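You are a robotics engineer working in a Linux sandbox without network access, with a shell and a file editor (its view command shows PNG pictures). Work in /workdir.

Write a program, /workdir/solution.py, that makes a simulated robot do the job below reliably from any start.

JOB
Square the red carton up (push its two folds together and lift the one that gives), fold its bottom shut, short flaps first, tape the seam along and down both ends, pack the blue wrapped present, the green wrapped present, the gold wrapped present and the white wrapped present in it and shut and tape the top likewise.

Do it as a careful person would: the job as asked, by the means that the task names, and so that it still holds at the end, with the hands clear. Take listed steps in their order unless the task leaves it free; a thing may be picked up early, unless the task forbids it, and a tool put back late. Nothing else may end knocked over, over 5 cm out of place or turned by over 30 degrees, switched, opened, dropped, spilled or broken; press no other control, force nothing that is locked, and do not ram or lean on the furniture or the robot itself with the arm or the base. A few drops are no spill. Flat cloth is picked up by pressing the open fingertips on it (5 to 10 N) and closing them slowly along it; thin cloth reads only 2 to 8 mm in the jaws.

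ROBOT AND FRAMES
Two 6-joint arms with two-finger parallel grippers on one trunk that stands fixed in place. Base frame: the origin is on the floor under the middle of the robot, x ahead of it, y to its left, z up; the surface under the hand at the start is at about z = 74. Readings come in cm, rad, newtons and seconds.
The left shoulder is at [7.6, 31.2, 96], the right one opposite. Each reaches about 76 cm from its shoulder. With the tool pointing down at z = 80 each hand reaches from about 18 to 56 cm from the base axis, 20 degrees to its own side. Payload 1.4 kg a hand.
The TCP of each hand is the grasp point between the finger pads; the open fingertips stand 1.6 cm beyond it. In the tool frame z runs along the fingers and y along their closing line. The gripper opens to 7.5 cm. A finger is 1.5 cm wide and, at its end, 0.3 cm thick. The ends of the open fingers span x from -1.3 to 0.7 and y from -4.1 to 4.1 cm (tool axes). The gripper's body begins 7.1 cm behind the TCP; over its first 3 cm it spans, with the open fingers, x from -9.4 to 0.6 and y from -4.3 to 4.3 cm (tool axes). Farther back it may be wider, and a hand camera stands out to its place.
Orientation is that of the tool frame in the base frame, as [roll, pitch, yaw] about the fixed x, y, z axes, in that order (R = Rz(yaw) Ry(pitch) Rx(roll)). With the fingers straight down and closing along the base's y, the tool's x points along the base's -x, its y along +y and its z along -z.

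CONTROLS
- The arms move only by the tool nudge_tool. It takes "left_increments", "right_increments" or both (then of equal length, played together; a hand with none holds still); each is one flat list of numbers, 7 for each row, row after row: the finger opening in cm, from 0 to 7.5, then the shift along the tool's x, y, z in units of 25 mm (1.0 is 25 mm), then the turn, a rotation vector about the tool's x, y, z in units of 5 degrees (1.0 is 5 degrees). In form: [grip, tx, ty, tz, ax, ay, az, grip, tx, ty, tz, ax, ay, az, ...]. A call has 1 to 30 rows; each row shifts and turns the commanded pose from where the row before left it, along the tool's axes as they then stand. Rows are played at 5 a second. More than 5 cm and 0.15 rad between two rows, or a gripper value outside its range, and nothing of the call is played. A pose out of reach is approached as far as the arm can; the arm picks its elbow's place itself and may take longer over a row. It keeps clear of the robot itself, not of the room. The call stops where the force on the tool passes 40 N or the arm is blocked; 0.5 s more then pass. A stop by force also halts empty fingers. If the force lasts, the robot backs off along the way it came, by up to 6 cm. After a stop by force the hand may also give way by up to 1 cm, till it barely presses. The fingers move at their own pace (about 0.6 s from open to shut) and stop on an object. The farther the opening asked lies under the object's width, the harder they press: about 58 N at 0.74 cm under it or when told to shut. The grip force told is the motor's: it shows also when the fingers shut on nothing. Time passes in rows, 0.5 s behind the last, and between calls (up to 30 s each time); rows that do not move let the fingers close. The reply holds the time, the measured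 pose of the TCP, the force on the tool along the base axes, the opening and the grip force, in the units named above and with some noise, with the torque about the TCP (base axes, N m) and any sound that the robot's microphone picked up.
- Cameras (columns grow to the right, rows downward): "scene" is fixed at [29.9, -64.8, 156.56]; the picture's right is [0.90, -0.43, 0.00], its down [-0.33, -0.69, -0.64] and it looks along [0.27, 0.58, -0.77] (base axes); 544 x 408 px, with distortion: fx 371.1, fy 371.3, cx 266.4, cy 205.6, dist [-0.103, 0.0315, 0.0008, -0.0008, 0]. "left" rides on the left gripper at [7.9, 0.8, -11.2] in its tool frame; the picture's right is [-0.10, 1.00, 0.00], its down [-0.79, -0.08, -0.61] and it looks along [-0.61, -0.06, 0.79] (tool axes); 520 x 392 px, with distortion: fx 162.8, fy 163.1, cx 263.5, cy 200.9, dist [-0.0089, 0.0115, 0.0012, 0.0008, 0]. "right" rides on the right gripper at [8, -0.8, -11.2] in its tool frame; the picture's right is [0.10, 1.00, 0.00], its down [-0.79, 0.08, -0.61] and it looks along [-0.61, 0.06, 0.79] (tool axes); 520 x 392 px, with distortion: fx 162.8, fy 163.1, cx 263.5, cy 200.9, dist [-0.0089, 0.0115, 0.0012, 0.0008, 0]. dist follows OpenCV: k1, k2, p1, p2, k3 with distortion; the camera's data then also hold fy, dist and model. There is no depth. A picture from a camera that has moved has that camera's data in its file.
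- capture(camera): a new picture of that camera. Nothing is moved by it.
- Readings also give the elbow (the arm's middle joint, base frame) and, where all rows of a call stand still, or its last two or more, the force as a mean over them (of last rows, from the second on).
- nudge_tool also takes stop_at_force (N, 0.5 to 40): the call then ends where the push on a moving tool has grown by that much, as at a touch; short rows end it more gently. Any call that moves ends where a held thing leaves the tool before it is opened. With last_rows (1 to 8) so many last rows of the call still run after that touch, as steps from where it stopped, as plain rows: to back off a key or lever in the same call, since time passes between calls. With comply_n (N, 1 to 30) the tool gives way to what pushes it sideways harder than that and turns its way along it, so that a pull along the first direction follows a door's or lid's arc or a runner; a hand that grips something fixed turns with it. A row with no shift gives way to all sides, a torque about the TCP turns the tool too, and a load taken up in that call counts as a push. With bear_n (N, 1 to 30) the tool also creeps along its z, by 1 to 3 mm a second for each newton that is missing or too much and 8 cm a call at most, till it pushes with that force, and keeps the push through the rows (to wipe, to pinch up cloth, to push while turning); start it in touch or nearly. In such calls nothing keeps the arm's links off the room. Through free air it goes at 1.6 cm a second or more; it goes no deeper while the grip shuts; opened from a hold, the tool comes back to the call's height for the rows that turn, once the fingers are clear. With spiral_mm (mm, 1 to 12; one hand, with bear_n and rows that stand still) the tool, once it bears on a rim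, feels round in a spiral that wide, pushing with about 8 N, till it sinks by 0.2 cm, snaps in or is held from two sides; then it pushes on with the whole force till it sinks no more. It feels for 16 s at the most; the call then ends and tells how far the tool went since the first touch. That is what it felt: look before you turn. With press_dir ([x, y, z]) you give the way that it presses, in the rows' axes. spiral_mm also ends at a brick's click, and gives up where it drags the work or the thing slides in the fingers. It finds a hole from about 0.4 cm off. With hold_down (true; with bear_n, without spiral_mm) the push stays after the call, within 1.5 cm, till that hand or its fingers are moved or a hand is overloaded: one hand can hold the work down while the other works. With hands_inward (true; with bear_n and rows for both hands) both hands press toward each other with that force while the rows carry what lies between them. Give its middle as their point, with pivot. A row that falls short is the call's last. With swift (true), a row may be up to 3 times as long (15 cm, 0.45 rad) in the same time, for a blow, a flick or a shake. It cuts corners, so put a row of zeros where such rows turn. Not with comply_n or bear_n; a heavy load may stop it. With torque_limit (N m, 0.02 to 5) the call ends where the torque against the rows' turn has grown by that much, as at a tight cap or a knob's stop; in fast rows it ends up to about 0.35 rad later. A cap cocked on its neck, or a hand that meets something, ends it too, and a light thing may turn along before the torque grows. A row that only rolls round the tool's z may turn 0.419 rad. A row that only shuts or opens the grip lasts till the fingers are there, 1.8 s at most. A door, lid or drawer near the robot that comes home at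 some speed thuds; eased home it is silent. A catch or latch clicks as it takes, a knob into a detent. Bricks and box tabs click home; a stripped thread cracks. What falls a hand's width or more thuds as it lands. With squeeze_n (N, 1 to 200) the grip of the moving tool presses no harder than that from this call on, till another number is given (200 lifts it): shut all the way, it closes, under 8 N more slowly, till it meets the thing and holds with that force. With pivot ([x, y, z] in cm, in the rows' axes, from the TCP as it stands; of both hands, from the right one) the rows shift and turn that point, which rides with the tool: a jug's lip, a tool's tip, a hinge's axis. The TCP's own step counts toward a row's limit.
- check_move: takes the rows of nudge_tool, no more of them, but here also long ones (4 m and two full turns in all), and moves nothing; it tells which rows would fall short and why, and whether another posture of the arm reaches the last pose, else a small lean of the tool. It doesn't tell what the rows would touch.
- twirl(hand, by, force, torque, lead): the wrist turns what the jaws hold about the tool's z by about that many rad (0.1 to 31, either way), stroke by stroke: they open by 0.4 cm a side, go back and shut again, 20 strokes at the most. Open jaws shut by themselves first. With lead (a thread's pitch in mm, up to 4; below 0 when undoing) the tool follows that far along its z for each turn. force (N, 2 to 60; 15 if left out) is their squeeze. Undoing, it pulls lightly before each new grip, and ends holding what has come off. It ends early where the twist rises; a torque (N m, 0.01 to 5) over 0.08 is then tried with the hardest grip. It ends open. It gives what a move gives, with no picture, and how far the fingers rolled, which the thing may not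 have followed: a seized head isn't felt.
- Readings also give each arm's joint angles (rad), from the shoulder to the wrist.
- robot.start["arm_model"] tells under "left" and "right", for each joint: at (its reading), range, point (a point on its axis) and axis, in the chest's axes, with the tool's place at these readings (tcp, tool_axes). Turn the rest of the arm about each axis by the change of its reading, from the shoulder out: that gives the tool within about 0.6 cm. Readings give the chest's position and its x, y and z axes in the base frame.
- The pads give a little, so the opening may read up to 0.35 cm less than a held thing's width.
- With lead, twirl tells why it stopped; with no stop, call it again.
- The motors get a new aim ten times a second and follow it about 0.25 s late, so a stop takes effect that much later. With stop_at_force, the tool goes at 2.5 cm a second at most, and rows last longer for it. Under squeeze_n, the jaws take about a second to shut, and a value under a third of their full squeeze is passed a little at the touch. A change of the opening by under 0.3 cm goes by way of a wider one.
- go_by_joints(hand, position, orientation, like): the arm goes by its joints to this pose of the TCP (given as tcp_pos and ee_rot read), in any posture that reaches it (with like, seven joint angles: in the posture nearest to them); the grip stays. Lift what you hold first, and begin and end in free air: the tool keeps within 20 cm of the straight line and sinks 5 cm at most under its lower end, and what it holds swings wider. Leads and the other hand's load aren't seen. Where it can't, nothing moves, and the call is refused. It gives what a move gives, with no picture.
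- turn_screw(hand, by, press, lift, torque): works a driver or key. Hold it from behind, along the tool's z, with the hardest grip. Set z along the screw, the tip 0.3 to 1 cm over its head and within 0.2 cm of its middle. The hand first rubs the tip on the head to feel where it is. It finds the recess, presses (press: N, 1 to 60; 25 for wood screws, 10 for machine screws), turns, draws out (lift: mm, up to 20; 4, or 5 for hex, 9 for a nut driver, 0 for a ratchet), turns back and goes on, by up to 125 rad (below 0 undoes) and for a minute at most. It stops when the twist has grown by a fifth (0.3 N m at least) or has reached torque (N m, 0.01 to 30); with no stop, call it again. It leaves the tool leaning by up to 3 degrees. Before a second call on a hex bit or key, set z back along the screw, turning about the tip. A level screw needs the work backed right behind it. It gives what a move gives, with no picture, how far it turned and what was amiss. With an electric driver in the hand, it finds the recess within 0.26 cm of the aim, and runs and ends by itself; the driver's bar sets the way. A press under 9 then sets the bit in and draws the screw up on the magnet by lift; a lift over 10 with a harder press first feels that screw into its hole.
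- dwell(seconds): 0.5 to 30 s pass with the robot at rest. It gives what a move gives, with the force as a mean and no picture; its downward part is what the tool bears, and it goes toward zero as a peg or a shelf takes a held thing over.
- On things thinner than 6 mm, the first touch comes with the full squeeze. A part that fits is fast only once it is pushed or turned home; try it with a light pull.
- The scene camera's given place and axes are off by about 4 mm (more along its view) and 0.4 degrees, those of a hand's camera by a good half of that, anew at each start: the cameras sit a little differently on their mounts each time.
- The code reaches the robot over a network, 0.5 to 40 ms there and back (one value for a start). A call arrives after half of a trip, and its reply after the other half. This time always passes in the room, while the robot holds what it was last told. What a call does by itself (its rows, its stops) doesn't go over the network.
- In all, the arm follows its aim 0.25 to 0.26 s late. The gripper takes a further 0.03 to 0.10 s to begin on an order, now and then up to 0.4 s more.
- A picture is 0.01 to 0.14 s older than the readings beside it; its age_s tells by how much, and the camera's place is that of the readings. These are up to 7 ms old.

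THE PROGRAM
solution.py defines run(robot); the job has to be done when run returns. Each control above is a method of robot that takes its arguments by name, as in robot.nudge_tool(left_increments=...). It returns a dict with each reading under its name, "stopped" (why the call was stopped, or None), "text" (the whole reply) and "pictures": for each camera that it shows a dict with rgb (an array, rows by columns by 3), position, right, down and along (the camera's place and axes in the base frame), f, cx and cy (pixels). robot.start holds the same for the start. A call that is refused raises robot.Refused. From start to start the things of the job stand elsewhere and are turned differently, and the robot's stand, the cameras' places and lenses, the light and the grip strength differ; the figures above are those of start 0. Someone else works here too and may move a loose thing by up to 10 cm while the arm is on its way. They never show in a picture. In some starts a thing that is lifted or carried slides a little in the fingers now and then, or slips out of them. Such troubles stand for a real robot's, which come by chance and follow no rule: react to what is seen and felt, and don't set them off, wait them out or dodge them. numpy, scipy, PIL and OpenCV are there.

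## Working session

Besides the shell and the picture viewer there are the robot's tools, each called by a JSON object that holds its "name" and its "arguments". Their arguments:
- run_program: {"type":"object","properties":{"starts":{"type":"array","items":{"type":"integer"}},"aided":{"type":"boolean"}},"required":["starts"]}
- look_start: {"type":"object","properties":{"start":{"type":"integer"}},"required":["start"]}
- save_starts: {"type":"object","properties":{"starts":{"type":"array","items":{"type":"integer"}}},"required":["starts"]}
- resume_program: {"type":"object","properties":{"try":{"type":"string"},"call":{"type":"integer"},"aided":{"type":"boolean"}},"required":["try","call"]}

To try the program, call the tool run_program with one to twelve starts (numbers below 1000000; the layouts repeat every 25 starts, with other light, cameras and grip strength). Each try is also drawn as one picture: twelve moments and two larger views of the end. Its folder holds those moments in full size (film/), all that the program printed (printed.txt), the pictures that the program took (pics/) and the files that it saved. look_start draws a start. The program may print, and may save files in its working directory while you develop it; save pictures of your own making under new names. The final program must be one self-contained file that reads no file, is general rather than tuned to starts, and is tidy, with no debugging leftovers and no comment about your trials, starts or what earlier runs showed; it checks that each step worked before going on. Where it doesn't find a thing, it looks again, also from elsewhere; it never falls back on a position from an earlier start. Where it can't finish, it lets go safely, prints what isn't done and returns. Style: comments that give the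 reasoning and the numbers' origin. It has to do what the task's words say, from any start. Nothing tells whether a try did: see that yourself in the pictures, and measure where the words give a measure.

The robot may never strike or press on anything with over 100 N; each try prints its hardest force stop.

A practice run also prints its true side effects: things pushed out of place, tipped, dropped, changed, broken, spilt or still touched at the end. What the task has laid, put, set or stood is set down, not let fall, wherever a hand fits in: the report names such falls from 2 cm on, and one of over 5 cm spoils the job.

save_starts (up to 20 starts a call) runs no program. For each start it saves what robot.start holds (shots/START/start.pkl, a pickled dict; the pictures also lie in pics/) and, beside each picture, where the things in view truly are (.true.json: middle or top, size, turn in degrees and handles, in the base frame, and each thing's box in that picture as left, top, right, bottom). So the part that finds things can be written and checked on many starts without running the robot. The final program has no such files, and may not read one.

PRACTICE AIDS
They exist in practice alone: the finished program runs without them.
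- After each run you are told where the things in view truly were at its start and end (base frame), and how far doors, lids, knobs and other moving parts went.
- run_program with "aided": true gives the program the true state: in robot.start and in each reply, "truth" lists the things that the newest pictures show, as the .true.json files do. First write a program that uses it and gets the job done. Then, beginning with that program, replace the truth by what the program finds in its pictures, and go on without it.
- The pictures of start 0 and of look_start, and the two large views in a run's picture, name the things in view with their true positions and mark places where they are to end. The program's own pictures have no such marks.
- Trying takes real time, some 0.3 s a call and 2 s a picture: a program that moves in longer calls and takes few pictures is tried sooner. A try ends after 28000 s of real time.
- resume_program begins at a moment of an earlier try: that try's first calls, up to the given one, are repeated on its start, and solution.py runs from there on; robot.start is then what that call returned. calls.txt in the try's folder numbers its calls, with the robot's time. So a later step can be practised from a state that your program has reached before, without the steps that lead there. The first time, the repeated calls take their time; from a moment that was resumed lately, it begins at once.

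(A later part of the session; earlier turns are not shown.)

{"name": "run_program", "arguments": {"starts": [100,101,102,103,104,105,106,107,108,109,110,111], "aided": true}}

```text
start 100: the program ran to its end; ended at 797 s after 440 calls; force stops 0; side effects: none; picture: runs/060_start100/film.png
truly, at the start (base frame, cm): red carton middle [48.7, -10.9, 74.2], turned -76.0 degrees; wrapped present middle [49.8, 21.9, 75.9], turned 5.0 degrees; red carton inside top [44.4, -12.0, 82.3], turned -76.0 degrees; wrapped present middle [35.5, 23.5, 76.0], turned 139.0 degrees; wrapped present middle [60.2, 10.0, 75.7], turned -127.0 degrees; wrapped present middle [62.8, 22.3, 76.0], turned -41.0 degrees; red carton left bottom flap middle [39.5, -10.1, 74.8], turned to 0.0 degrees (shut 90.0, open 0.0); red carton front bottom flap middle [39.8, -13.1, 74.2], turned to 0.0 degrees (shut 90.0, open 0.0); red carton left wall middle [48.0, -8.0, 74.8], turned to 2.0 degrees (shut 90.0, open 0.0); red carton back bottom flap middle [43.6, -28.6, 75.1], turned to 0.0 degrees (shut 90.0, open 0.0); red carton left top flap middle [56.5, -5.9, 74.8], turned to 0.0 degrees (shut 90.0, open 0.0); red carton front top flap middle [57.6, -8.7, 74.2], turned to 0.0 degrees (shut 90.0, open 0.0); red carton back wall middle [52.5, -26.4, 75.1], turned to 178.0 degrees (shut 90.0, open 0.0); red carton back top flap middle [61.4, -24.3, 75.1], turned to 0.0 degrees (shut 90.0, open 0.0)
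truly, at the end (base frame, cm): red carton middle [38.9, -4.6, 79.3], turned 17.0 degrees; wrapped present middle [46.0, -15.1, 76.6], turned 20.0 degrees; wrapped present middle [35.5, 23.5, 76.0], turned 139.0 degrees; wrapped present middle [39.6, 7.5, 75.7], turned -165.0 degrees; wrapped present middle [49.1, 11.5, 76.0], turned 31.0 degrees; red carton front top flap middle [38.9, -4.6, 88.4], turned to 0.5 degrees (shut 90.0, open 0.0); red carton right top flap middle [51.9, -9.1, 88.0], turned to -0.0 degrees (shut 90.0, open 0.0); red carton right wall middle [51.9, -9.1, 79.3], turned to 90.9 degrees (shut 90.0, open 0.0); red carton back top flap middle [43.5, -20.3, 88.4], turned to 0.5 degrees (shut 90.0, open 0.0); red carton left top flap middle [30.5, -15.8, 88.0], turned to 0.4 degrees (shut 90.0, open 0.0); red carton left wall middle [30.5, -15.8, 79.3], turned to 90.9 degrees (shut 90.0, open 0.0); red carton back wall middle [43.5, -20.3, 79.2], turned to 89.1 degrees (shut 90.0, open 0.0); red carton left bottom flap middle [34.4, -14.6, 74.6], turned to 89.9 degrees (shut 90.0, open 0.0)
truly, parts that move: red carton left bottom flap turns from 90 (shut) to 0 (open) degrees: 0 at the start, 0 to 124.4 on the way, 89.9 at the end; red carton front bottom flap turns from 90 (shut) to 0 (open) degrees: 0 at the start, 0 to 90.3 on the way, 90.1 at the end; red carton left wall turns from 90 (shut) to 0 (open) degrees: 2 at the start, 2 to 135 on the way, 90.9 at the end; red carton back bottom flap turns from 90 (shut) to 0 (open) degrees: 0 at the start, 0 to 90.3 on the way, 89.9 at the end; red carton left top flap turns from 90 (shut) to 0 (open) degrees: 0 at the start, 0 to 0.4 on the way, 0.4 at the end; red carton front top flap turns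 from 90 (shut) to 0 (open) degrees: 0 at the start, 0 to 7.1 on the way, 0.5 at the end; red carton back wall turns from 90 (shut) to 0 (open) degrees: 178 at the start, 45 to 178 on the way, 89.1 at the end; red carton back top flap turns from 90 (shut) to 0 (open) degrees: 0 at the start, -1.6 to 2 on the way, 0.5 at the end

start 101: the program ran to its end; ended at 605 s after 344 calls; force stops 0; side effects: none; picture: runs/060_start101/film.png
truly, at the start (base frame, cm): red carton middle [49.6, -23.3, 74.2], turned -78.0 degrees; wrapped present middle [36.0, 3.9, 75.9], turned -14.0 degrees; red carton inside top [45.2, -24.3, 82.3], turned -78.0 degrees; wrapped present middle [36.9, 16.5, 76.0], turned -100.0 degrees; wrapped present middle [53.6, 11.4, 75.7], turned 150.0 degrees; wrapped present middle [49.3, 0.7, 76.0], turned 114.0 degrees; red carton left bottom flap middle [40.4, -22.2, 74.8], turned to 0.0 degrees (shut 90.0, open 0.0); red carton front bottom flap middle [40.7, -25.2, 74.2], turned to 0.0 degrees (shut 90.0, open 0.0); red carton left wall middle [49.0, -20.4, 74.8], turned to 2.0 degrees (shut 90.0, open 0.0); red carton back bottom flap middle [44.0, -40.9, 75.1], turned to 0.0 degrees (shut 90.0, open 0.0); red carton left top flap middle [57.5, -18.6, 74.8], turned to 0.0 degrees (shut 90.0, open 0.0); red carton back wall middle [52.9, -39.0, 75.1], turned to 178.0 degrees (shut 90.0, open 0.0); red carton front top flap middle [58.5, -21.5, 74.2], turned to 0.0 degrees (shut 90.0, open 0.0); kettle switch middle [63.8, 51.3, 85.8], turned to 0.0 degrees (shut 0.0, open 14.0); red carton back top flap middle [61.8, -37.1, 75.1], turned to 0.0 degrees (shut 90.0, open 0.0)
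truly, at the end (base frame, cm): red carton middle [35.7, 1.3, 87.1], turned 149.0 degrees; wrapped present middle [34.3, 8.3, 75.9], turned 0.0 degrees; red carton inside top [31.5, -5.7, 91.6], turned 149.0 degrees; wrapped present middle [36.9, 16.5, 76.0], turned -100.0 degrees; wrapped present middle [53.6, 11.4, 75.7], turned 150.0 degrees; wrapped present middle [44.8, 14.7, 76.0], turned -118.0 degrees; red carton front bottom flap middle [33.6, -2.2, 92.2], turned to 90.3 degrees (shut 90.0, open 0.0); red carton right bottom flap middle [25.6, -2.1, 91.8], turned to 90.0 degrees (shut 90.0, open 0.0); red carton left wall middle [41.3, -11.5, 87.1], turned to 91.5 degrees (shut 90.0, open 0.0); blue tape gun middle [54.2, -28.9, 76.9], turned 134.0 degrees; red carton left bottom flap middle [37.7, -9.5, 91.8], turned to 90.0 degrees (shut 90.0, open 0.0); red carton right wall middle [22.1, -0.1, 87.1], turned to 91.5 degrees (shut 90.0, open 0.0); red carton back bottom flap middle [29.7, -9.4, 92.2], turned to 90.1 degrees (shut 90.0, open 0.0); red carton back wall middle [27.7, -12.9, 87.1], turned to 88.5 degrees (shut 90.0, open 0.0); red carton left top flap middle [41.3, -11.5, 78.4], turned to 0.0 degrees (shut 90.0, open 0.0); red carton front top flap middle [35.6, 1.2, 78.0], turned to 1.9 degrees (shut 90.0, open 0.0)
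truly, parts that move: red carton left bottom flap turns from 90 (shut) to 0 (open) degrees: 0 at the start, 0 to 124.8 on the way, 90 at the end; red carton front bottom flap turns from 90 (shut) to 0 (open) degrees: 0 at the start, 0 to 90.3 on the way, 90.3 at the end; red carton left wall turns from 90 (shut) to 0 (open) degrees: 2 at the start, 2 to 135 on the way, 91.5 at the end; red carton back bottom flap turns from 90 (shut) to 0 (open) degrees: 0 at the start, 0 to 90.3 on the way, 90.1 at the end; red carton left top flap turns from 90 (shut) to 0 (open) degrees: 0 at the start, 0 to 0 on the way, 0 at the end; red carton back wall turns from 90 (shut) to 0 (open) degrees: 178 at the start, 45 to 178 on the way, 88.5 at the end; red carton front top flap turns from 90 (shut) to 0 (open) degrees: 0 at the start, 0 to 7.8 on the way, 1.9 at the end; kettle switch turns from 0 (shut) to 14 (open) degrees: 0 at the start, 0 to 0 on the way, 0 at the end

start 102: the program ran to its end; ended at 698 s after 393 calls; force stops 0; side effects: none; picture: runs/060_start102/film.png
truly, at the start (base frame, cm): red carton middle [41.1, -20.9, 74.2], turned -91.0 degrees; wrapped present middle [37.3, -0.7, 75.9], turned -33.0 degrees; red carton inside top [36.6, -20.8, 82.3], turned -91.0 degrees; wrapped present middle [33.7, 12.0, 76.0], turned -153.0 degrees; wrapped present middle [50.9, 1.8, 75.7], turned -153.0 degrees; wrapped present middle [43.7, 12.9, 76.0], turned 90.0 degrees; red carton left bottom flap middle [32.4, -17.7, 74.8], turned to 0.0 degrees (shut 90.0, open 0.0); red carton front bottom flap middle [31.9, -20.8, 74.2], turned to 0.0 degrees (shut 90.0, open 0.0); red carton left wall middle [41.1, -17.9, 74.8], turned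 to 2.0 degrees (shut 90.0, open 0.0); red carton back bottom flap middle [31.7, -36.7, 75.1], turned to 0.0 degrees (shut 90.0, open 0.0); red carton left top flap middle [49.8, -18.0, 74.8], turned to 0.0 degrees (shut 90.0, open 0.0); red carton back wall middle [40.8, -36.9, 75.1], turned to 178.0 degrees (shut 90.0, open 0.0); red carton front top flap middle [50.2, -21.1, 74.2], turned to 0.0 degrees (shut 90.0, open 0.0); red carton back top flap middle [49.9, -37.0, 75.1], turned to 0.0 degrees (shut 90.0, open 0.0); carton leaflet middle [73.6, -18.3, 87.3], turned -103.0 degrees; blue tape gun middle [48.3, -57.9, 76.9], turned 14.0 degrees
truly, at the end (base frame, cm): red carton middle [40.0, -5.3, 79.2], turned 16.0 degrees; wrapped present middle [47.4, -15.7, 76.6], turned 23.0 degrees; red carton inside top [42.3, -13.1, 74.8], turned 16.0 degrees; wrapped present middle [33.7, 12.0, 76.0], turned -153.0 degrees; wrapped present middle [53.2, 4.5, 75.7], turned 165.0 degrees; wrapped present middle [43.7, 12.9, 76.0], turned 90.0 degrees; red carton front top flap middle [40.0, -5.3, 88.4], turned to 1.0 degrees (shut 90.0, open 0.0); red carton right top flap middle [52.8, -10.1, 88.0], turned to 1.4 degrees (shut 90.0, open 0.0); red carton back top flap middle [44.3, -21.0, 88.4], turned to 0.6 degrees (shut 90.0, open 0.0); red carton right wall middle [52.9, -10.1, 79.2], turned to 90.9 degrees (shut 90.0, open 0.0); red carton left top flap middle [31.5, -16.2, 88.0], turned to 0.9 degrees (shut 90.0, open 0.0); red carton right bottom flap middle [49.0, -11.1, 74.6], turned to 89.9 degrees (shut 90.0, open 0.0); red carton front bottom flap middle [41.1, -9.2, 74.2], turned to 90.2 degrees (shut 90.0, open 0.0); red carton back wall middle [44.3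, -21.1, 79.2], turned to 89.1 degrees (shut 90.0, open 0.0); red carton left wall middle [31.4, -16.3, 79.2], turned to 90.9 degrees (shut 90.0, open 0.0); red carton back bottom flap middle [43.2, -17.1, 74.2], turned to 90.0 degrees (shut 90.0, open 0.0)
truly, parts that move: red carton left bottom flap turns from 90 (shut) to 0 (open) degrees: 0 at the start, 0 to 118.6 on the way, 89.9 at the end; red carton front bottom flap turns from 90 (shut) to 0 (open) degrees: 0 at the start, -0.5 to 90.3 on the way, 90.2 at the end; red carton left wall turns from 90 (shut) to 0 (open) degrees: 2 at the start, 2 to 135 on the way, 90.9 at the end; red carton back bottom flap turns from 90 (shut) to 0 (open) degrees: 0 at the start, 0 to 90.3 on the way, 90 at the end; red carton left top flap turns from 90 (shut) to 0 (open) degrees: 0 at the start, 0 to 0.9 on the way, 0.9 at the end; red carton back wall turns from 90 (shut) to 0 (open) degrees: 178 at the start, 45 to 178 on the way, 89.1 at the end; red carton front top flap turns from 90 (shut) to 0 (open) degrees: 0 at the start, 0 to 8.4 on the way, 1 at the end; red carton back top flap turns from 90 (shut) to 0 (open) degrees: 0 at the start, -1.4 to 4.4 on the way, 0.6 at the end

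start 103: the program ran to its end; ended at 334 s after 173 calls; force stops 0; side effects: none; picture: runs/060_start103/film.png
truly, at the start (base frame, cm): red carton middle [48.0, -26.7, 74.2], turned -70.0 degrees; wrapped present middle [43.3, -3.2, 75.9], turned -150.0 degrees; red carton inside top [43.8, -28.3, 82.3], turned -70.0 degrees; wrapped present middle [38.3, 9.2, 76.0], turned 70.0 degrees; wrapped present middle [58.7, -3.5, 75.7], turned 132.0 degrees; wrapped present middle [62.5, 6.4, 76.0], turned 14.0 degrees; red carton left bottom flap middle [38.7, -26.9, 74.8], turned to 0.0 degrees (shut 90.0, open 0.0); red carton front bottom flap middle [39.4, -29.9, 74.2], turned to 0.0 degrees (shut 90.0, open 0.0); red carton left wall middle [46.9, -23.9, 74.8], turned to 2.0 degrees (shut 90.0, open 0.0); red carton back bottom flap middle [45.0, -44.9, 75.1], turned to 0.0 degrees (shut 90.0, open 0.0); red carton left top flap middle [55.1, -20.9, 74.8], turned to 0.0 degrees (shut 90.0, open 0.0); red carton front top flap middle [56.5, -23.6, 74.2], turned to 0.0 degrees (shut 90.0, open 0.0); red carton back wall middle [53.5, -41.7, 75.1], turned to 178.0 degrees (shut 90.0, open 0.0); kettle switch middle [68.8, 41.3, 85.8], turned to 0.0 degrees (shut 0.0, open 14.0); red carton back top flap middle [62.1, -38.6, 75.1], turned to 0.0 degrees (shut 90.0, open 0.0)
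truly, at the end (base frame, cm): red carton middle [44.8, -8.2, 87.1], turned 146.0 degrees; wrapped present middle [49.6, 2.6, 75.9], turned 164.0 degrees; red carton inside top [40.2, -15.0, 91.6], turned 146.0 degrees; wrapped present middle [38.3, 9.2, 76.0], turned 70.0 degrees; wrapped present middle [58.7, -3.5, 75.7], turned 132.0 degrees; wrapped present middle [62.5, 6.4, 76.0], turned 14.0 degrees; red carton back bottom flap middle [37.6, -19.2, 94.7], turned to 52.7 degrees (shut 90.0, open 0.0); red carton back wall middle [35.7, -21.9, 87.1], turned to 89.8 degrees (shut 90.0, open 0.0); red carton left bottom flap middle [46.2, -19.0, 92.0], turned to 87.5 degrees (shut 90.0, open 0.0); red carton right bottom flap middle [34.4, -11.1, 92.0], turned to 87.6 degrees (shut 90.0, open 0.0); red carton front bottom flap middle [43.0, -10.9, 94.7], turned to 53.2 degrees (shut 90.0, open 0.0); red carton right wall middle [31.0, -8.8, 87.1], turned to 90.2 degrees (shut 90.0, open 0.0); red carton back top flap middle [35.8, -21.8, 78.0], turned to 1.5 degrees (shut 90.0, open 0.0); red carton right top flap middle [31.0, -8.8, 78.4], turned to -0.1 degrees (shut 90.0, open 0.0); red carton left top flap middle [49.5, -21.2, 78.4], turned to 0.6 degrees (shut 90.0, open 0.0); red carton front top flap middle [44.7, -8.3, 78.0], turned to 1.3 degrees (shut 90.0, open 0.0)
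truly, parts that move: red carton left bottom flap turns from 90 (shut) to 0 (open) degrees: 0 at the start, 0 to 124.1 on the way, 87.5 at the end; red carton front bottom flap turns from 90 (shut) to 0 (open) degrees: 0 at the start, -0.4 to 90.3 on the way, 53.2 at the end; red carton left wall turns from 90 (shut) to 0 (open) degrees: 2 at the start, 2 to 135 on the way, 90.5 at the end; red carton back bottom flap turns from 90 (shut) to 0 (open) degrees: 0 at the start, 0 to 90.3 on the way, 52.7 at the end; red carton left top flap turns from 90 (shut) to 0 (open) degrees: 0 at the start, 0 to 0.7 on the way, 0.6 at the end; red carton front top flap turns from 90 (shut) to 0 (open) degrees: 0 at the start, 0 to 8.8 on the way, 1.3 at the end; red carton back wall turns from 90 (shut) to 0 (open) degrees: 178 at the start, 45 to 178 on the way, 89.8 at the end; kettle switch turns from 0 (shut) to 14 (open) degrees: 0 at the start, 0 to 0 on the way, 0 at the end

start 104: the program ran to its end; ended at 739 s after 402 calls; force stops 0; side effects: none; picture: runs/060_start104/film.png
truly, at the start (base frame, cm): red carton middle [43.0, -10.6, 74.2], turned -72.0 degrees; wrapped present middle [44.4, 10.9, 75.9], turned -89.0 degrees; red carton inside top [38.8, -12.0, 82.3], turned -72.0 degrees; wrapped present middle [50.4, 22.9, 76.0], turned -18.0 degrees; wrapped present middle [56.5, 9.6, 75.7], turned 159.0 degrees; wrapped present middle [63.3, 22.3, 76.0], turned 132.0 degrees; red carton left bottom flap middle [33.8, -10.5, 74.8], turned to 0.0 degrees (shut 90.0, open 0.0); red carton front bottom flap middle [34.3, -13.4, 74.2], turned to 0.0 degrees (shut 90.0, open 0.0); red carton left wall middle [42.1, -7.7, 74.8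], turned to 2.0 degrees (shut 90.0, open 0.0); red carton back bottom flap middle [39.3, -28.6, 75.1], turned to 0.0 degrees (shut 90.0, open 0.0); red carton back wall middle [48.0, -25.8, 75.1], turned to 178.0 degrees (shut 90.0, open 0.0); red carton left top flap middle [50.4, -5.0, 74.8], turned to 0.0 degrees (shut 90.0, open 0.0); red carton front top flap middle [51.7, -7.7, 74.2], turned to 0.0 degrees (shut 90.0, open 0.0); red carton back top flap middle [56.7, -22.9, 75.1], turned to 0.0 degrees (shut 90.0, open 0.0)
truly, at the end (base frame, cm): red carton middle [39.5, -4.6, 79.3], turned 17.0 degrees; wrapped present middle [50.4, 22.9, 76.0], turned -18.0 degrees; wrapped present middle [56.5, 9.6, 75.7], turned 159.0 degrees; wrapped present middle [38.8, 22.1, 76.0], turned -133.0 degrees; red carton front top flap middle [39.5, -4.8, 88.4], turned to 1.2 degrees (shut 90.0, open 0.0); red carton right top flap middle [52.5, -9.2, 88.0], turned to 0.0 degrees (shut 90.0, open 0.0); red carton right wall middle [52.5, -9.2, 79.3], turned to 91.1 degrees (shut 90.0, open 0.0); red carton back top flap middle [44.1, -20.4, 88.4], turned to 0.2 degrees (shut 90.0, open 0.0); red carton left top flap middle [31.1, -15.9, 88.0], turned to 0.5 degrees (shut 90.0, open 0.0); red carton right bottom flap middle [48.5, -10.3, 74.6], turned to 89.8 degrees (shut 90.0, open 0.0); red carton front bottom flap middle [40.7, -8.5, 74.2], turned to 90.1 degrees (shut 90.0, open 0.0); red carton back wall middle [44.1, -20.4, 79.2], turned to 88.9 degrees (shut 90.0, open 0.0); red carton left wall middle [31.1, -15.8, 79.3], turned to 91.1 degrees (shut 90.0, open 0.0); red carton left bottom flap middle [35.0, -14.7, 74.6], turned to 89.8 degrees (shut 90.0, open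 0.0); carton leaflet middle [81.1, -13.3, 87.3], turned -74.0 degrees
truly, parts that move: red carton left bottom flap turns from 90 (shut) to 0 (open) degrees: 0 at the start, 0 to 121 on the way, 89.8 at the end; red carton front bottom flap turns from 90 (shut) to 0 (open) degrees: 0 at the start, -0.6 to 90.3 on the way, 90.1 at the end; red carton left wall turns from 90 (shut) to 0 (open) degrees: 2 at the start, 2 to 135 on the way, 91.1 at the end; red carton back bottom flap turns from 90 (shut) to 0 (open) degrees: 0 at the start, -0.1 to 90.3 on the way, 89.7 at the end; red carton back wall turns from 90 (shut) to 0 (open) degrees: 178 at the start, 45 to 178 on the way, 88.9 at the end; red carton left top flap turns from 90 (shut) to 0 (open) degrees: 0 at the start, 0 to 0.5 on the way, 0.5 at the end; red carton front top flap turns from 90 (shut) to 0 (open) degrees: 0 at the start, 0 to 7.8 on the way, 1.2 at the end; red carton back top flap turns from 90 (shut) to 0 (open) degrees: 0 at the start, -1.4 to 6.6 on the way, 0.2 at the end

start 105: the program ran to its end; ended at 280 s after 165 calls; force stops 0; side effects: none; picture: runs/060_start105/film.png
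truly, at the start (base frame, cm): red carton middle [45.2, -28.3, 74.2], turned 13.0 degrees; wrapped present middle [39.5, 0.1, 75.9], turned 180.0 degrees; red carton inside top [46.2, -32.6, 82.3], turned 13.0 degrees; wrapped present middle [41.0, 8.2, 76.0], turned -7.0 degrees; wrapped present middle [52.5, -2.9, 75.7], turned -92.0 degrees; wrapped present middle [62.5, 6.4, 76.0], turned 169.0 degrees; red carton left wall middle [42.3, -29.0, 74.8], turned to 2.0 degrees (shut 90.0, open 0.0); red carton left bottom flap middle [44.3, -37.5, 74.8], turned to 0.0 degrees (shut 90.0, open 0.0); red carton left top flap middle [40.3, -20.4, 74.8], turned to 0.0 degrees (shut 90.0, open 0.0); red carton front bottom flap middle [47.3, -37.2, 74.2], turned to 0.0 degrees (shut 90.0, open 0.0); red carton front top flap middle [43.2, -19.4, 74.2], turned to 0.0 degrees (shut 90.0, open 0.0); red carton back wall middle [60.8, -24.6, 75.1], turned to 178.0 degrees (shut 90.0, open 0.0); red carton back bottom flap middle [62.9, -33.5, 75.1], turned to 0.0 degrees (shut 90.0, open 0.0); red carton back top flap middle [58.7, -15.8, 75.1], turned to 0.0 degrees (shut 90.0, open 0.0); red carton right top flap middle [61.8, -15.5, 74.5], turned to -0.0 degrees (shut 90.0, open 0.0); kettle switch middle [68.8, 41.3, 85.8], turned to 0.0 degrees (shut 0.0, open 14.0)
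truly, at the end (base frame, cm): red carton middle [45.6, -13.1, 74.2], turned -89.0 degrees; wrapped present middle [52.0, 7.4, 75.9], turned -135.0 degrees; wrapped present middle [41.0, 8.2, 76.0], turned -7.0 degrees; wrapped present middle [33.4, 3.5, 75.7], turned -169.0 degrees; wrapped present middle [62.5, 6.4, 76.0], turned 169.0 degrees; red carton right bottom flap middle [37.1, -24.3, 82.4], turned to 0.1 degrees (shut 90.0, open 0.0); red carton back bottom flap middle [36.4, -13.1, 90.5], turned to -0.0 degrees (shut 90.0, open 0.0); red carton left bottom flap middle [36.6, -2.1, 82.4], turned to 1.3 degrees (shut 90.0, open 0.0); red carton right wall middle [45.8, -24.2, 82.4], turned to 90.7 degrees (shut 90.0, open 0.0); red carton left wall middle [45.3, -1.8, 82.4], turned to 90.7 degrees (shut 90.0, open 0.0); red carton back wall middle [45.6, -12.9, 90.5], turned to 89.3 degrees (shut 90.0, open 0.0); red carton right top flap middle [54.5, -24.0, 82.4], turned to 0.1 degrees (shut 90.0, open 0.0); red carton left top flap middle [54.0, -1.6, 82.4], turned to 0.3 degrees (shut 90.0, open 0.0); red carton back top flap middle [54.7, -12.7, 90.5], turned to 0.3 degrees (shut 90.0, open 0.0); red carton front bottom flap middle [36.4, -13.3, 74.2], turned to 0.1 degrees (shut 90.0, open 0.0)
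truly, parts that move: red carton left wall turns from 90 (shut) to 0 (open) degrees: 2 at the start, 2 to 135 on the way, 90.7 at the end; red carton left bottom flap turns from 90 (shut) to 0 (open) degrees: 0 at the start, 0 to 2.2 on the way, 1.3 at the end; red carton left top flap turns from 90 (shut) to 0 (open) degrees: 0 at the start, 0 to 0.4 on the way, 0.3 at the end; red carton front bottom flap turns from 90 (shut) to 0 (open) degrees: 0 at the start, -0.1 to 0.1 on the way, 0.1 at the end; red carton front top flap turns from 90 (shut) to 0 (open) degrees: 0 at the start, -0.1 to 0.4 on the way, 0.3 at the end; red carton back wall turns from 90 (shut) to 0 (open) degrees: 178 at the start, 45 to 178 on the way, 89.3 at the end; red carton back bottom flap turns from 90 (shut) to 0 (open) degrees: 0 at the start, 0 to 0 on the way, -0 at the end; red carton back top flap turns from 90 (shut) to 0 (open) degrees: 0 at the start, 0 to 0.5 on the way, 0.3 at the end

start 106: the program ran to its end; ended at 841 s after 485 calls; force stops 0; side effects: none; picture: runs/060_start106/film.png
truly, at the start (base frame, cm): wrapped present middle [35.7, 4.6, 75.9], turned 0.0 degrees; red carton inside top [45.3, -12.5, 82.3], turned -90.0 degrees; wrapped present middle [62.8, 18.5, 76.0], turned 109.0 degrees; wrapped present middle [48.6, 3.9, 75.7], turned 50.0 degrees; wrapped present middle [50.0, 16.1, 76.0], turned 162.0 degrees; red carton left bottom flap middle [41.1, -9.5, 74.8], turned to 0.0 degrees (shut 90.0, open 0.0); red carton front bottom flap middle [40.7, -12.5, 74.2], turned to 0.0 degrees (shut 90.0, open 0.0); red carton back bottom flap middle [40.7, -28.5, 75.1], turned to 0.0 degrees (shut 90.0, open 0.0); red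 carton left wall middle [49.8, -9.5, 74.8], turned to 2.0 degrees (shut 90.0, open 0.0); red carton right bottom flap middle [41.1, -31.5, 74.5], turned to -0.0 degrees (shut 90.0, open 0.0); red carton back wall middle [49.8, -28.5, 75.1], turned to 178.0 degrees (shut 90.0, open 0.0); red carton right wall middle [49.8, -31.5, 74.5], turned to 2.0 degrees (shut 90.0, open 0.0); red carton left top flap middle [58.5, -9.5, 74.8], turned to 0.0 degrees (shut 90.0, open 0.0); red carton front top flap middle [58.9, -12.5, 74.2], turned to 0.0 degrees (shut 90.0, open 0.0); red carton back top flap middle [58.9, -28.5, 75.1], turned to 0.0 degrees (shut 90.0, open 0.0)
truly, at the end (base frame, cm): red carton middle [39.1, -4.8, 79.3], turned 17.0 degrees; wrapped present middle [45.9, -7.3, 76.7], turned -167.0 degrees; wrapped present middle [38.3, 16.4, 75.7], turned -2.0 degrees; wrapped present middle [49.7, 15.7, 76.0], turned 157.0 degrees; red carton front top flap middle [39.1, -4.8, 88.4], turned to 0.1 degrees (shut 90.0, open 0.0); red carton right top flap middle [52.0, -9.4, 88.0], turned to 0.0 degrees (shut 90.0, open 0.0); red carton right wall middle [52.0, -9.4, 79.3], turned to 91.1 degrees (shut 90.0, open 0.0); red carton back top flap middle [43.5, -20.5, 88.4], turned to 0.2 degrees (shut 90.0, open 0.0); red carton left top flap middle [30.7, -15.9, 88.0], turned to 1.2 degrees (shut 90.0, open 0.0); red carton front bottom flap middle [40.3, -8.6, 74.2], turned to 90.1 degrees (shut 90.0, open 0.0); red carton back wall middle [43.5, -20.5, 79.2], turned to 88.9 degrees (shut 90.0, open 0.0); red carton left wall middle [30.6, -15.9, 79.3], turned to 91.1 degrees (shut 90.0, open 0.0); red carton left bottom flap middle [34.5, -14.8, 74.6],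 turned to 89.8 degrees (shut 90.0, open 0.0)
truly, parts that move: red carton left bottom flap turns from 90 (shut) to 0 (open) degrees: 0 at the start, 0 to 121.4 on the way, 89.8 at the end; red carton front bottom flap turns from 90 (shut) to 0 (open) degrees: 0 at the start, -0.2 to 90.3 on the way, 90.1 at the end; red carton back bottom flap turns from 90 (shut) to 0 (open) degrees: 0 at the start, -0.3 to 90.3 on the way, 89.9 at the end; red carton left wall turns from 90 (shut) to 0 (open) degrees: 2 at the start, 2 to 135 on the way, 91.1 at the end; red carton right bottom flap turns from 90 (shut) to 0 (open) degrees: -0 at the start, -0 to 133.8 on the way, 89.8 at the end; red carton back wall turns from 90 (shut) to 0 (open) degrees: 178 at the start, 45 to 178 on the way, 88.9 at the end; red carton right wall turns from 90 (shut) to 0 (open) degrees: 2 at the start, 2 to 135 on the way, 91.1 at the end; red carton left top flap turns from 90 (shut) to 0 (open) degrees: 0 at the start, 0 to 4 on the way, 1.2 at the end

start 107: the program ran to its end; ended at 533 s after 261 calls; force stops 0; side effects: gift gun is still touched; picture: runs/060_start107/film.png
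truly, at the start (base frame, cm): red carton middle [34.7, -17.6, 74.2], turned -93.0 degrees; wrapped present middle [35.7, 4.8, 75.9], turned -113.0 degrees; red carton inside top [30.3, -17.4, 82.3], turned -93.0 degrees; wrapped present middle [34.6, 18.2, 76.0], turned 103.0 degrees; wrapped present middle [47.5, 6.3, 75.7], turned -84.0 degrees; wrapped present middle [52.3, 15.6, 76.0], turned 17.0 degrees; red carton left wall middle [34.9, -14.6, 74.8], turned to 2.0 degrees (shut 90.0, open 0.0); red carton left top flap middle [43.6, -15.1, 74.8], turned to 0.0 degrees (shut 90.0, open 0.0); red carton left bottom flap middle [26.2, -14.1, 74.8], turned to 0.0 degrees (shut 90.0, open 0.0); red carton front top flap middle [43.8, -18.2, 74.2], turned to 0.0 degrees (shut 90.0, open 0.0); red carton front bottom flap middle [25.6, -17.1, 74.2], turned to 0.0 degrees (shut 90.0, open 0.0); kettle switch middle [58.8, 51.3, 85.8], turned to 0.0 degrees (shut 0.0, open 14.0); red carton back wall middle [33.8, -33.6, 75.1], turned to 178.0 degrees (shut 90.0, open 0.0); red carton back top flap middle [42.9, -34.1, 75.1], turned to 0.0 degrees (shut 90.0, open 0.0); red carton back bottom flap middle [24.7, -33.0, 75.1], turned to 0.0 degrees (shut 90.0, open 0.0); kettle middle [68.5, 53.7, 93.4], turned -90.0 degrees
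truly, at the end (base frame, cm): red carton middle [45.1, -6.3, 87.1], turned 145.0 degrees; wrapped present middle [35.3, 5.8, 75.9], turned 15.0 degrees; wrapped present middle [34.6, 18.2, 76.0], turned 103.0 degrees; wrapped present middle [47.5, 6.3, 75.7], turned -84.0 degrees; wrapped present middle [52.3, 15.6, 76.0], turned 17.0 degrees; blue tape gun middle [54.0, -22.0, 115.7], turned -18.0 degrees; red carton right bottom flap middle [34.6, -9.0, 92.0], turned to 87.4 degrees (shut 90.0, open 0.0); red carton front bottom flap middle [43.2, -9.0, 94.7], turned to 53.0 degrees (shut 90.0, open 0.0); red carton back bottom flap middle [37.6, -17.2, 94.7], turned to 52.5 degrees (shut 90.0, open 0.0); red carton right wall middle [31.2, -6.8, 87.1], turned to 90.0 degrees (shut 90.0, open 0.0); red carton left bottom flap middle [46.3, -17.1, 92.0], turned to 87.3 degrees (shut 90.0, open 0.0); red carton back wall middle [35.8, -19.8, 87.1], turned to 90.0 degrees (shut 90.0, open 0.0); red carton right top flap middle [31.2, -6.7, 78.4], turned to -0.1 degrees (shut 90.0, open 0.0); red carton left wall middle [49.6, -19.4, 87.1], turned to 90.0 degrees (shut 90.0, open 0.0); red carton front top flap middle [45.0, -6.4, 78.0], turned to 1.3 degrees (shut 90.0, open 0.0); red carton left top flap middle [49.6, -19.4, 78.4], turned to -0.0 degrees (shut 90.0, open 0.0)
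truly, parts that move: red carton left wall turns from 90 (shut) to 0 (open) degrees: 2 at the start, 2 to 135 on the way, 90 at the end; red carton left top flap turns from 90 (shut) to 0 (open) degrees: 0 at the start, 0 to 0 on the way, -0 at the end; red carton left bottom flap turns from 90 (shut) to 0 (open) degrees: 0 at the start, 0 to 117.7 on the way, 87.3 at the end; red carton front top flap turns from 90 (shut) to 0 (open) degrees: 0 at the start, 0 to 7.9 on the way, 1.3 at the end; red carton front bottom flap turns from 90 (shut) to 0 (open) degrees: 0 at the start, -0.1 to 90.3 on the way, 53 at the end; kettle switch turns from 0 (shut) to 14 (open) degrees: 0 at the start, 0 to 0 on the way, 0 at the end; red carton back wall turns from 90 (shut) to 0 (open) degrees: 178 at the start, 45 to 178 on the way, 90 at the end; red carton back top flap turns from 90 (shut) to 0 (open) degrees: 0 at the start, -0.6 to 1.2 on the way, 1.2 at the end

start 108: the program ran to its end; ended at 707 s after 397 calls; force stops 0; side effects: none; picture: runs/060_start108/film.png
truly, at the start (base frame, cm): wrapped present middle [31.5, -6.7, 75.9], turned -56.0 degrees; red carton inside top [46.5, -16.2, 82.3], turned -124.0 degrees; wrapped present middle [42.6, 16.2, 76.0], turned -1.0 degrees; wrapped present middle [42.7, 6.8, 75.7], turned 23.0 degrees; wrapped present middle [60.7, 13.5, 76.0], turned -167.0 degrees; red carton back bottom flap middle [33.7, -26.8, 75.1], turned to 0.0 degrees (shut 90.0, open 0.0); red carton right bottom flap middle [32.3, -29.5, 74.5], turned to -0.0 degrees (shut 90.0, open 0.0); red carton front bottom flap middle [42.7, -13.6, 74.2], turned to 0.0 degrees (shut 90.0, open 0.0); red carton left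 bottom flap middle [44.7, -11.3, 74.8], turned to 0.0 degrees (shut 90.0, open 0.0); red carton back wall middle [41.2, -31.9, 75.1], turned to 178.0 degrees (shut 90.0, open 0.0); red carton right wall middle [39.5, -34.4, 74.5], turned to 2.0 degrees (shut 90.0, open 0.0); red carton left wall middle [51.9, -16.2, 74.8], turned to 2.0 degrees (shut 90.0, open 0.0); red carton back top flap middle [48.8, -37.1, 75.1], turned to 0.0 degrees (shut 90.0, open 0.0); red carton right top flap middle [46.7, -39.3, 74.5], turned to -0.0 degrees (shut 90.0, open 0.0); red carton front top flap middle [57.8, -23.9, 74.2], turned to 0.0 degrees (shut 90.0, open 0.0); red carton left top flap middle [59.1, -21.2, 74.8], turned to 0.0 degrees (shut 90.0, open 0.0)
truly, at the end (base frame, cm): red carton middle [39.7, -5.5, 79.3], turned 16.0 degrees; wrapped present middle [42.6, 16.2, 76.0], turned -1.0 degrees; wrapped present middle [42.7, 6.8, 75.7], turned 23.0 degrees; wrapped present middle [60.7, 13.5, 76.0], turned -167.0 degrees; red carton front top flap middle [39.7, -5.5, 88.4], turned to -1.0 degrees (shut 90.0, open 0.0); red carton right top flap middle [52.6, -10.3, 88.0], turned to -0.1 degrees (shut 90.0, open 0.0); red carton right wall middle [52.6, -10.3, 79.2], turned to 90.9 degrees (shut 90.0, open 0.0); red carton back top flap middle [44.0, -21.3, 88.4], turned to 0.4 degrees (shut 90.0, open 0.0); red carton left top flap middle [31.1, -16.6, 88.0], turned to 0.4 degrees (shut 90.0, open 0.0); red carton front bottom flap middle [40.8, -9.4, 74.2], turned to 90.2 degrees (shut 90.0, open 0.0); red carton right bottom flap middle [48.6, -11.4, 74.6], turned to 89.9 degrees (shut 90.0, open 0.0); red carton back wall middle [44.0, -21.3, 79.2], turned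 to 89.1 degrees (shut 90.0, open 0.0); red carton left wall middle [31.1, -16.6, 79.2], turned to 90.9 degrees (shut 90.0, open 0.0); red carton left bottom flap middle [35.0, -15.5, 74.6], turned to 89.9 degrees (shut 90.0, open 0.0); kettle switch middle [63.8, 51.3, 85.8], turned to 0.0 degrees (shut 0.0, open 14.0); carton leaflet middle [79.9, -16.8, 87.3], turned -99.0 degrees
truly, parts that move: red carton back bottom flap turns from 90 (shut) to 0 (open) degrees: 0 at the start, -0.8 to 90.3 on the way, 90 at the end; red carton right bottom flap turns from 90 (shut) to 0 (open) degrees: -0 at the start, -0 to 140.1 on the way, 89.9 at the end; red carton front bottom flap turns from 90 (shut) to 0 (open) degrees: 0 at the start, 0 to 90.3 on the way, 90.2 at the end; red carton left bottom flap turns from 90 (shut) to 0 (open) degrees: 0 at the start, 0 to 125.5 on the way, 89.9 at the end; red carton back wall turns from 90 (shut) to 0 (open) degrees: 178 at the start, 45 to 178 on the way, 89.1 at the end; red carton right wall turns from 90 (shut) to 0 (open) degrees: 2 at the start, 2 to 135 on the way, 90.9 at the end; red carton left wall turns from 90 (shut) to 0 (open) degrees: 2 at the start, 2 to 135 on the way, 90.9 at the end; red carton back top flap turns from 90 (shut) to 0 (open) degrees: 0 at the start, -1.5 to 7.1 on the way, 0.4 at the end

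start 109: the program ran to its end; ended at 315 s after 151 calls; force stops 0; side effects: none; picture: runs/060_start109/film.png
truly, at the start (base frame, cm): red carton middle [43.4, -3.9, 74.2], turned -49.0 degrees; wrapped present middle [36.2, 18.9, 75.9], turned 5.0 degrees; red carton inside top [40.0, -6.9, 82.3], turned -49.0 degrees; wrapped present middle [33.4, 28.3, 76.0], turned -98.0 degrees; wrapped present middle [54.6, 26.7, 75.7], turned -165.0 degrees; wrapped present middle [58.3, 16.7, 76.0], turned -10.0 degrees; red carton left bottom flap middle [34.8, -7.4, 74.8], turned to 0.0 degrees (shut 90.0, open 0.0); red carton front bottom flap middle [36.5, -9.9, 74.2], turned to 0.0 degrees (shut 90.0, open 0.0); red carton left wall middle [41.4, -1.7, 74.8], turned to 2.0 degrees (shut 90.0, open 0.0); red carton left top flap middle [48.0, 4.1, 74.8], turned to 0.0 degrees (shut 90.0, open 0.0); red carton front top flap middle [50.3, 2.1, 74.2], turned to 0.0 degrees (shut 90.0, open 0.0); red carton back bottom flap middle [47.0, -22.0, 75.1], turned to 0.0 degrees (shut 90.0, open 0.0); red carton back wall middle [53.9, -16.0, 75.1], turned to 178.0 degrees (shut 90.0, open 0.0); red carton back top flap middle [60.7, -10.0, 75.1], turned to 0.0 degrees (shut 90.0, open 0.0); blue tape gun middle [51.9, -36.0, 76.9], turned -15.0 degrees
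truly, at the end (base frame, cm): red carton middle [42.9, 16.8, 77.3], turned -103.0 degrees; wrapped present middle [37.7, 22.7, 75.9], turned 6.0 degrees; red carton inside top [38.2, 15.5, 85.3], turned -103.0 degrees; wrapped present middle [33.3, 29.4, 76.0], turned -91.0 degrees; wrapped present middle [54.6, 26.7, 75.7], turned -165.0 degrees; wrapped present middle [59.7, 19.3, 76.0], turned -18.0 degrees; red carton left bottom flap middle [34.9, 21.1, 81.0], turned to -1.3 degrees (shut 90.0, open 0.0); red carton left wall middle [43.5, 19.2, 80.7], turned to 15.8 degrees (shut 90.0, open 0.0); red carton front bottom flap middle [33.9, 18.7, 77.7], turned to 2.1 degrees (shut 90.0, open 0.0); red carton back bottom flap middle [30.6, 3.0, 77.9], turned to 0.4 degrees (shut 90.0, open 0.0); red carton back wall middle [39.5, 1.0, 77.7], turned to 164.2 degrees (shut 90.0, open 0.0); red carton left top flap middle [52.0, 17.4, 80.6], turned to -1.2 degrees (shut 90.0, open 0.0); red carton right bottom flap middle [30.3, 0.4, 74.6], turned to -0.1 degrees (shut 90.0, open 0.0); red carton front top flap middle [51.8, 14.8, 77.2], turned to 1.2 degrees (shut 90.0, open 0.0); red carton right wall middle [38.9, -1.4, 74.3], turned to 15.8 degrees (shut 90.0, open 0.0); blue tape gun middle [51.9, -36.0, 76.9], turned -15.0 degrees
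truly, parts that move: red carton left bottom flap turns from 90 (shut) to 0 (open) degrees: 0 at the start, -1.9 to 2.8 on the way, -1.3 at the end; red carton front bottom flap turns from 90 (shut) to 0 (open) degrees: 0 at the start, -2 to 2.4 on the way, 2.1 at the end; red carton left wall turns from 90 (shut) to 0 (open) degrees: 2 at the start, 2 to 94.3 on the way, 15.8 at the end; red carton left top flap turns from 90 (shut) to 0 (open) degrees: 0 at the start, -1.3 to 0 on the way, -1.2 at the end; red carton front top flap turns from 90 (shut) to 0 (open) degrees: 0 at the start, 0 to 1.3 on the way, 1.2 at the end; red carton back bottom flap turns from 90 (shut) to 0 (open) degrees: 0 at the start, 0 to 0.5 on the way, 0.4 at the end; red carton back wall turns from 90 (shut) to 0 (open) degrees: 178 at the start, 85.7 to 178 on the way, 164.2 at the end; red carton back top flap turns from 90 (shut) to 0 (open) degrees: 0 at the start, -0.9 to 0.5 on the way, -0.9 at the end

start 110: the program ran to its end; ended at 678 s after 384 calls; force stops 0; side effects: none; picture: runs/060_start110/film.png
truly, at the start (base frame, cm): red carton middle [49.2, -10.2, 74.2], turned -87.0 degrees; wrapped present middle [48.2, 12.7, 75.9], turned 171.0 degrees; red carton inside top [44.7, -10.4, 82.3], turned -88.0 degrees; wrapped present middle [44.8, 22.0, 76.0], turned 3.0 degrees; wrapped present middle [64.7, 12.4, 75.7], turned 130.0 degrees; wrapped present middle [60.0, 24.9, 76.0], turned 16.0 degrees; red carton left bottom flap middle [40.3, -7.6, 74.8], turned to 0.0 degrees (shut 90.0, open 0.0); red carton front bottom flap middle [40.1, -10.6, 74.2], turned to 0.0 degrees (shut 90.0, open 0.0); red carton back bottom flap middle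 [40.7, -26.6, 75.1], turned to 0.0 degrees (shut 90.0, open 0.0); red carton left wall middle [49.0, -7.2, 74.8], turned to 2.0 degrees (shut 90.0, open 0.0); red carton back wall middle [49.9, -26.2, 75.1], turned to 178.0 degrees (shut 90.0, open 0.0); red carton left top flap middle [57.8, -6.8, 74.8], turned to 0.0 degrees (shut 90.0, open 0.0); red carton front top flap middle [58.3, -9.8, 74.2], turned to 0.0 degrees (shut 90.0, open 0.0); red carton back top flap middle [59.0, -25.8, 75.1], turned to 0.0 degrees (shut 90.0, open 0.0)
truly, at the end (base frame, cm): red carton middle [42.2, -5.1, 79.3], turned 15.0 degrees; wrapped present middle [48.6, -15.9, 76.6], turned -162.0 degrees; red carton inside top [44.2, -13.0, 74.8], turned 15.0 degrees; wrapped present middle [44.8, 22.0, 76.0], turned 3.0 degrees; wrapped present middle [64.7, 12.4, 75.7], turned 130.0 degrees; wrapped present middle [60.0, 24.9, 76.0], turned 16.0 degrees; red carton front top flap middle [42.2, -5.1, 88.4], turned to 1.0 degrees (shut 90.0, open 0.0); red carton right top flap middle [55.0, -10.2, 88.0], turned to 0.0 degrees (shut 90.0, open 0.0); red carton left top flap middle [33.3, -15.8, 88.0], turned to 0.1 degrees (shut 90.0, open 0.0); red carton right wall middle [55.0, -10.2, 79.3], turned to 90.7 degrees (shut 90.0, open 0.0); red carton back top flap middle [46.1, -21.0, 88.4], turned to 0.0 degrees (shut 90.0, open 0.0); red carton front bottom flap middle [43.2, -9.0, 74.2], turned to 90.2 degrees (shut 90.0, open 0.0); red carton right bottom flap middle [51.0, -11.2, 74.6], turned to 89.9 degrees (shut 90.0, open 0.0); red carton left wall middle [33.3, -15.8, 79.3], turned to 90.7 degrees (shut 90.0, open 0.0); red carton back wall middle [46.1, -21.0, 79.2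], turned to 89.3 degrees (shut 90.0, open 0.0); red carton left bottom flap middle [37.3, -14.8, 74.6], turned to 89.9 degrees (shut 90.0, open 0.0)
truly, parts that move: red carton left bottom flap turns from 90 (shut) to 0 (open) degrees: 0 at the start, 0 to 125.8 on the way, 89.9 at the end; red carton front bottom flap turns from 90 (shut) to 0 (open) degrees: 0 at the start, 0 to 90.3 on the way, 90.2 at the end; red carton back bottom flap turns from 90 (shut) to 0 (open) degrees: 0 at the start, -0.1 to 90.3 on the way, 89.9 at the end; red carton left wall turns from 90 (shut) to 0 (open) degrees: 2 at the start, 2 to 135 on the way, 90.7 at the end; red carton back wall turns from 90 (shut) to 0 (open) degrees: 178 at the start, 45 to 178 on the way, 89.3 at the end; red carton left top flap turns from 90 (shut) to 0 (open) degrees: 0 at the start, 0 to 0.1 on the way, 0.1 at the end; red carton front top flap turns from 90 (shut) to 0 (open) degrees: 0 at the start, 0 to 8.1 on the way, 1 at the end; red carton back top flap turns from 90 (shut) to 0 (open) degrees: 0 at the start, -1.4 to 6.3 on the way, 0 at the end

start 111: the program ran to its end; ended at 747 s after 429 calls; force stops 0; side effects: none; picture: runs/060_start111/film.png
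truly, at the start (base frame, cm): red carton middle [42.9, -13.1, 74.2], turned -87.0 degrees; wrapped present middle [49.3, 5.9, 75.9], turned 151.0 degrees; red carton inside top [38.5, -13.3, 82.3], turned -87.0 degrees; wrapped present middle [36.0, 5.9, 76.0], turned 113.0 degrees; wrapped present middle [64.2, 1.6, 75.7], turned -135.0 degrees; wrapped present middle [57.0, 16.1, 76.0], turned -164.0 degrees; red carton left bottom flap middle [34.1, -10.5, 74.8], turned to 0.0 degrees (shut 90.0, open 0.0); red carton front bottom flap middle [33.8, -13.6, 74.2], turned to 0.0 degrees (shut 90.0, open 0.0); red carton back bottom flap middle [34.6, -29.5, 75.1], turned to 0.0 degrees (shut 90.0, open 0.0); red carton left wall middle [42.8, -10.1, 74.8], turned to 2.0 degrees (shut 90.0, open 0.0); red carton back wall middle [43.7, -29.1, 75.1], turned to 178.0 degrees (shut 90.0, open 0.0); red carton left top flap middle [51.5, -9.7, 74.8], turned to 0.0 degrees (shut 90.0, open 0.0); red carton front top flap middle [52.1, -12.7, 74.2], turned to 0.0 degrees (shut 90.0, open 0.0); red carton back top flap middle [52.9, -28.6, 75.1], turned to 0.0 degrees (shut 90.0, open 0.0); kettle switch middle [68.8, 51.3, 85.8], turned to 0.0 degrees (shut 0.0, open 14.0)
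truly, at the end (base frame, cm): red carton middle [42.8, -3.9, 79.2], turned -4.0 degrees; wrapped present middle [49.4, 6.2, 75.9], turned 153.0 degrees; red carton inside top [42.2, -12.0, 74.8], turned -4.0 degrees; wrapped present middle [34.7, 6.5, 76.0], turned 109.0 degrees; wrapped present middle [48.2, 14.1, 75.7], turned -108.0 degrees; wrapped present middle [57.6, 16.0, 76.0], turned -165.0 degrees; red carton back top flap middle [41.1, -20.1, 88.4], turned to 0.6 degrees (shut 90.0, open 0.0); red carton left top flap middle [30.9, -11.1, 88.0], turned to 1.1 degrees (shut 90.0, open 0.0); red carton right top flap middle [53.1, -12.9, 88.0], turned to 0.0 degrees (shut 90.0, open 0.0); red carton back wall middle [41.1, -20.1, 79.3], turned to 88.3 degrees (shut 90.0, open 0.0); red carton front top flap middle [42.8, -3.9, 88.4], turned to 1.0 degrees (shut 90.0, open 0.0); red carton left wall middle [30.8, -11.2, 79.3], turned to 91.7 degrees (shut 90.0, open 0.0); red carton right wall middle [53.1, -12.9, 79.3], turned to 91.7 degrees (shut 90.0, open 0.0); red carton back bottom flap middle [41.4, -16.1, 74.2], turned to 89.9 degrees (shut 90.0, open 0.0); red carton left bottom flap middle [34.8, -11.6, 74.6], turned to 89.9 degrees (shut 90.0, open 0.0); red carton right bottom flap middle [49.0, -12.4, 74.6], turned to 89.9 degrees (shut 90.0, open 0.0)
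truly, parts that move: red carton left bottom flap turns from 90 (shut) to 0 (open) degrees: 0 at the start, 0 to 130 on the way, 89.9 at the end; red carton front bottom flap turns from 90 (shut) to 0 (open) degrees: 0 at the start, -0.3 to 90.3 on the way, 90.2 at the end; red carton back bottom flap turns from 90 (shut) to 0 (open) degrees: 0 at the start, -1.1 to 90.3 on the way, 89.9 at the end; red carton left wall turns from 90 (shut) to 0 (open) degrees: 2 at the start, 2 to 135 on the way, 91.7 at the end; red carton back wall turns from 90 (shut) to 0 (open) degrees: 178 at the start, 45 to 178 on the way, 88.3 at the end; red carton left top flap turns from 90 (shut) to 0 (open) degrees: 0 at the start, 0 to 2.3 on the way, 1.1 at the end; red carton front top flap turns from 90 (shut) to 0 (open) degrees: 0 at the start, 0 to 8.6 on the way, 1 at the end; red carton back top flap turns from 90 (shut) to 0 (open) degrees: 0 at the start, -2.9 to 6.4 on the way, 0.6 at the end
```

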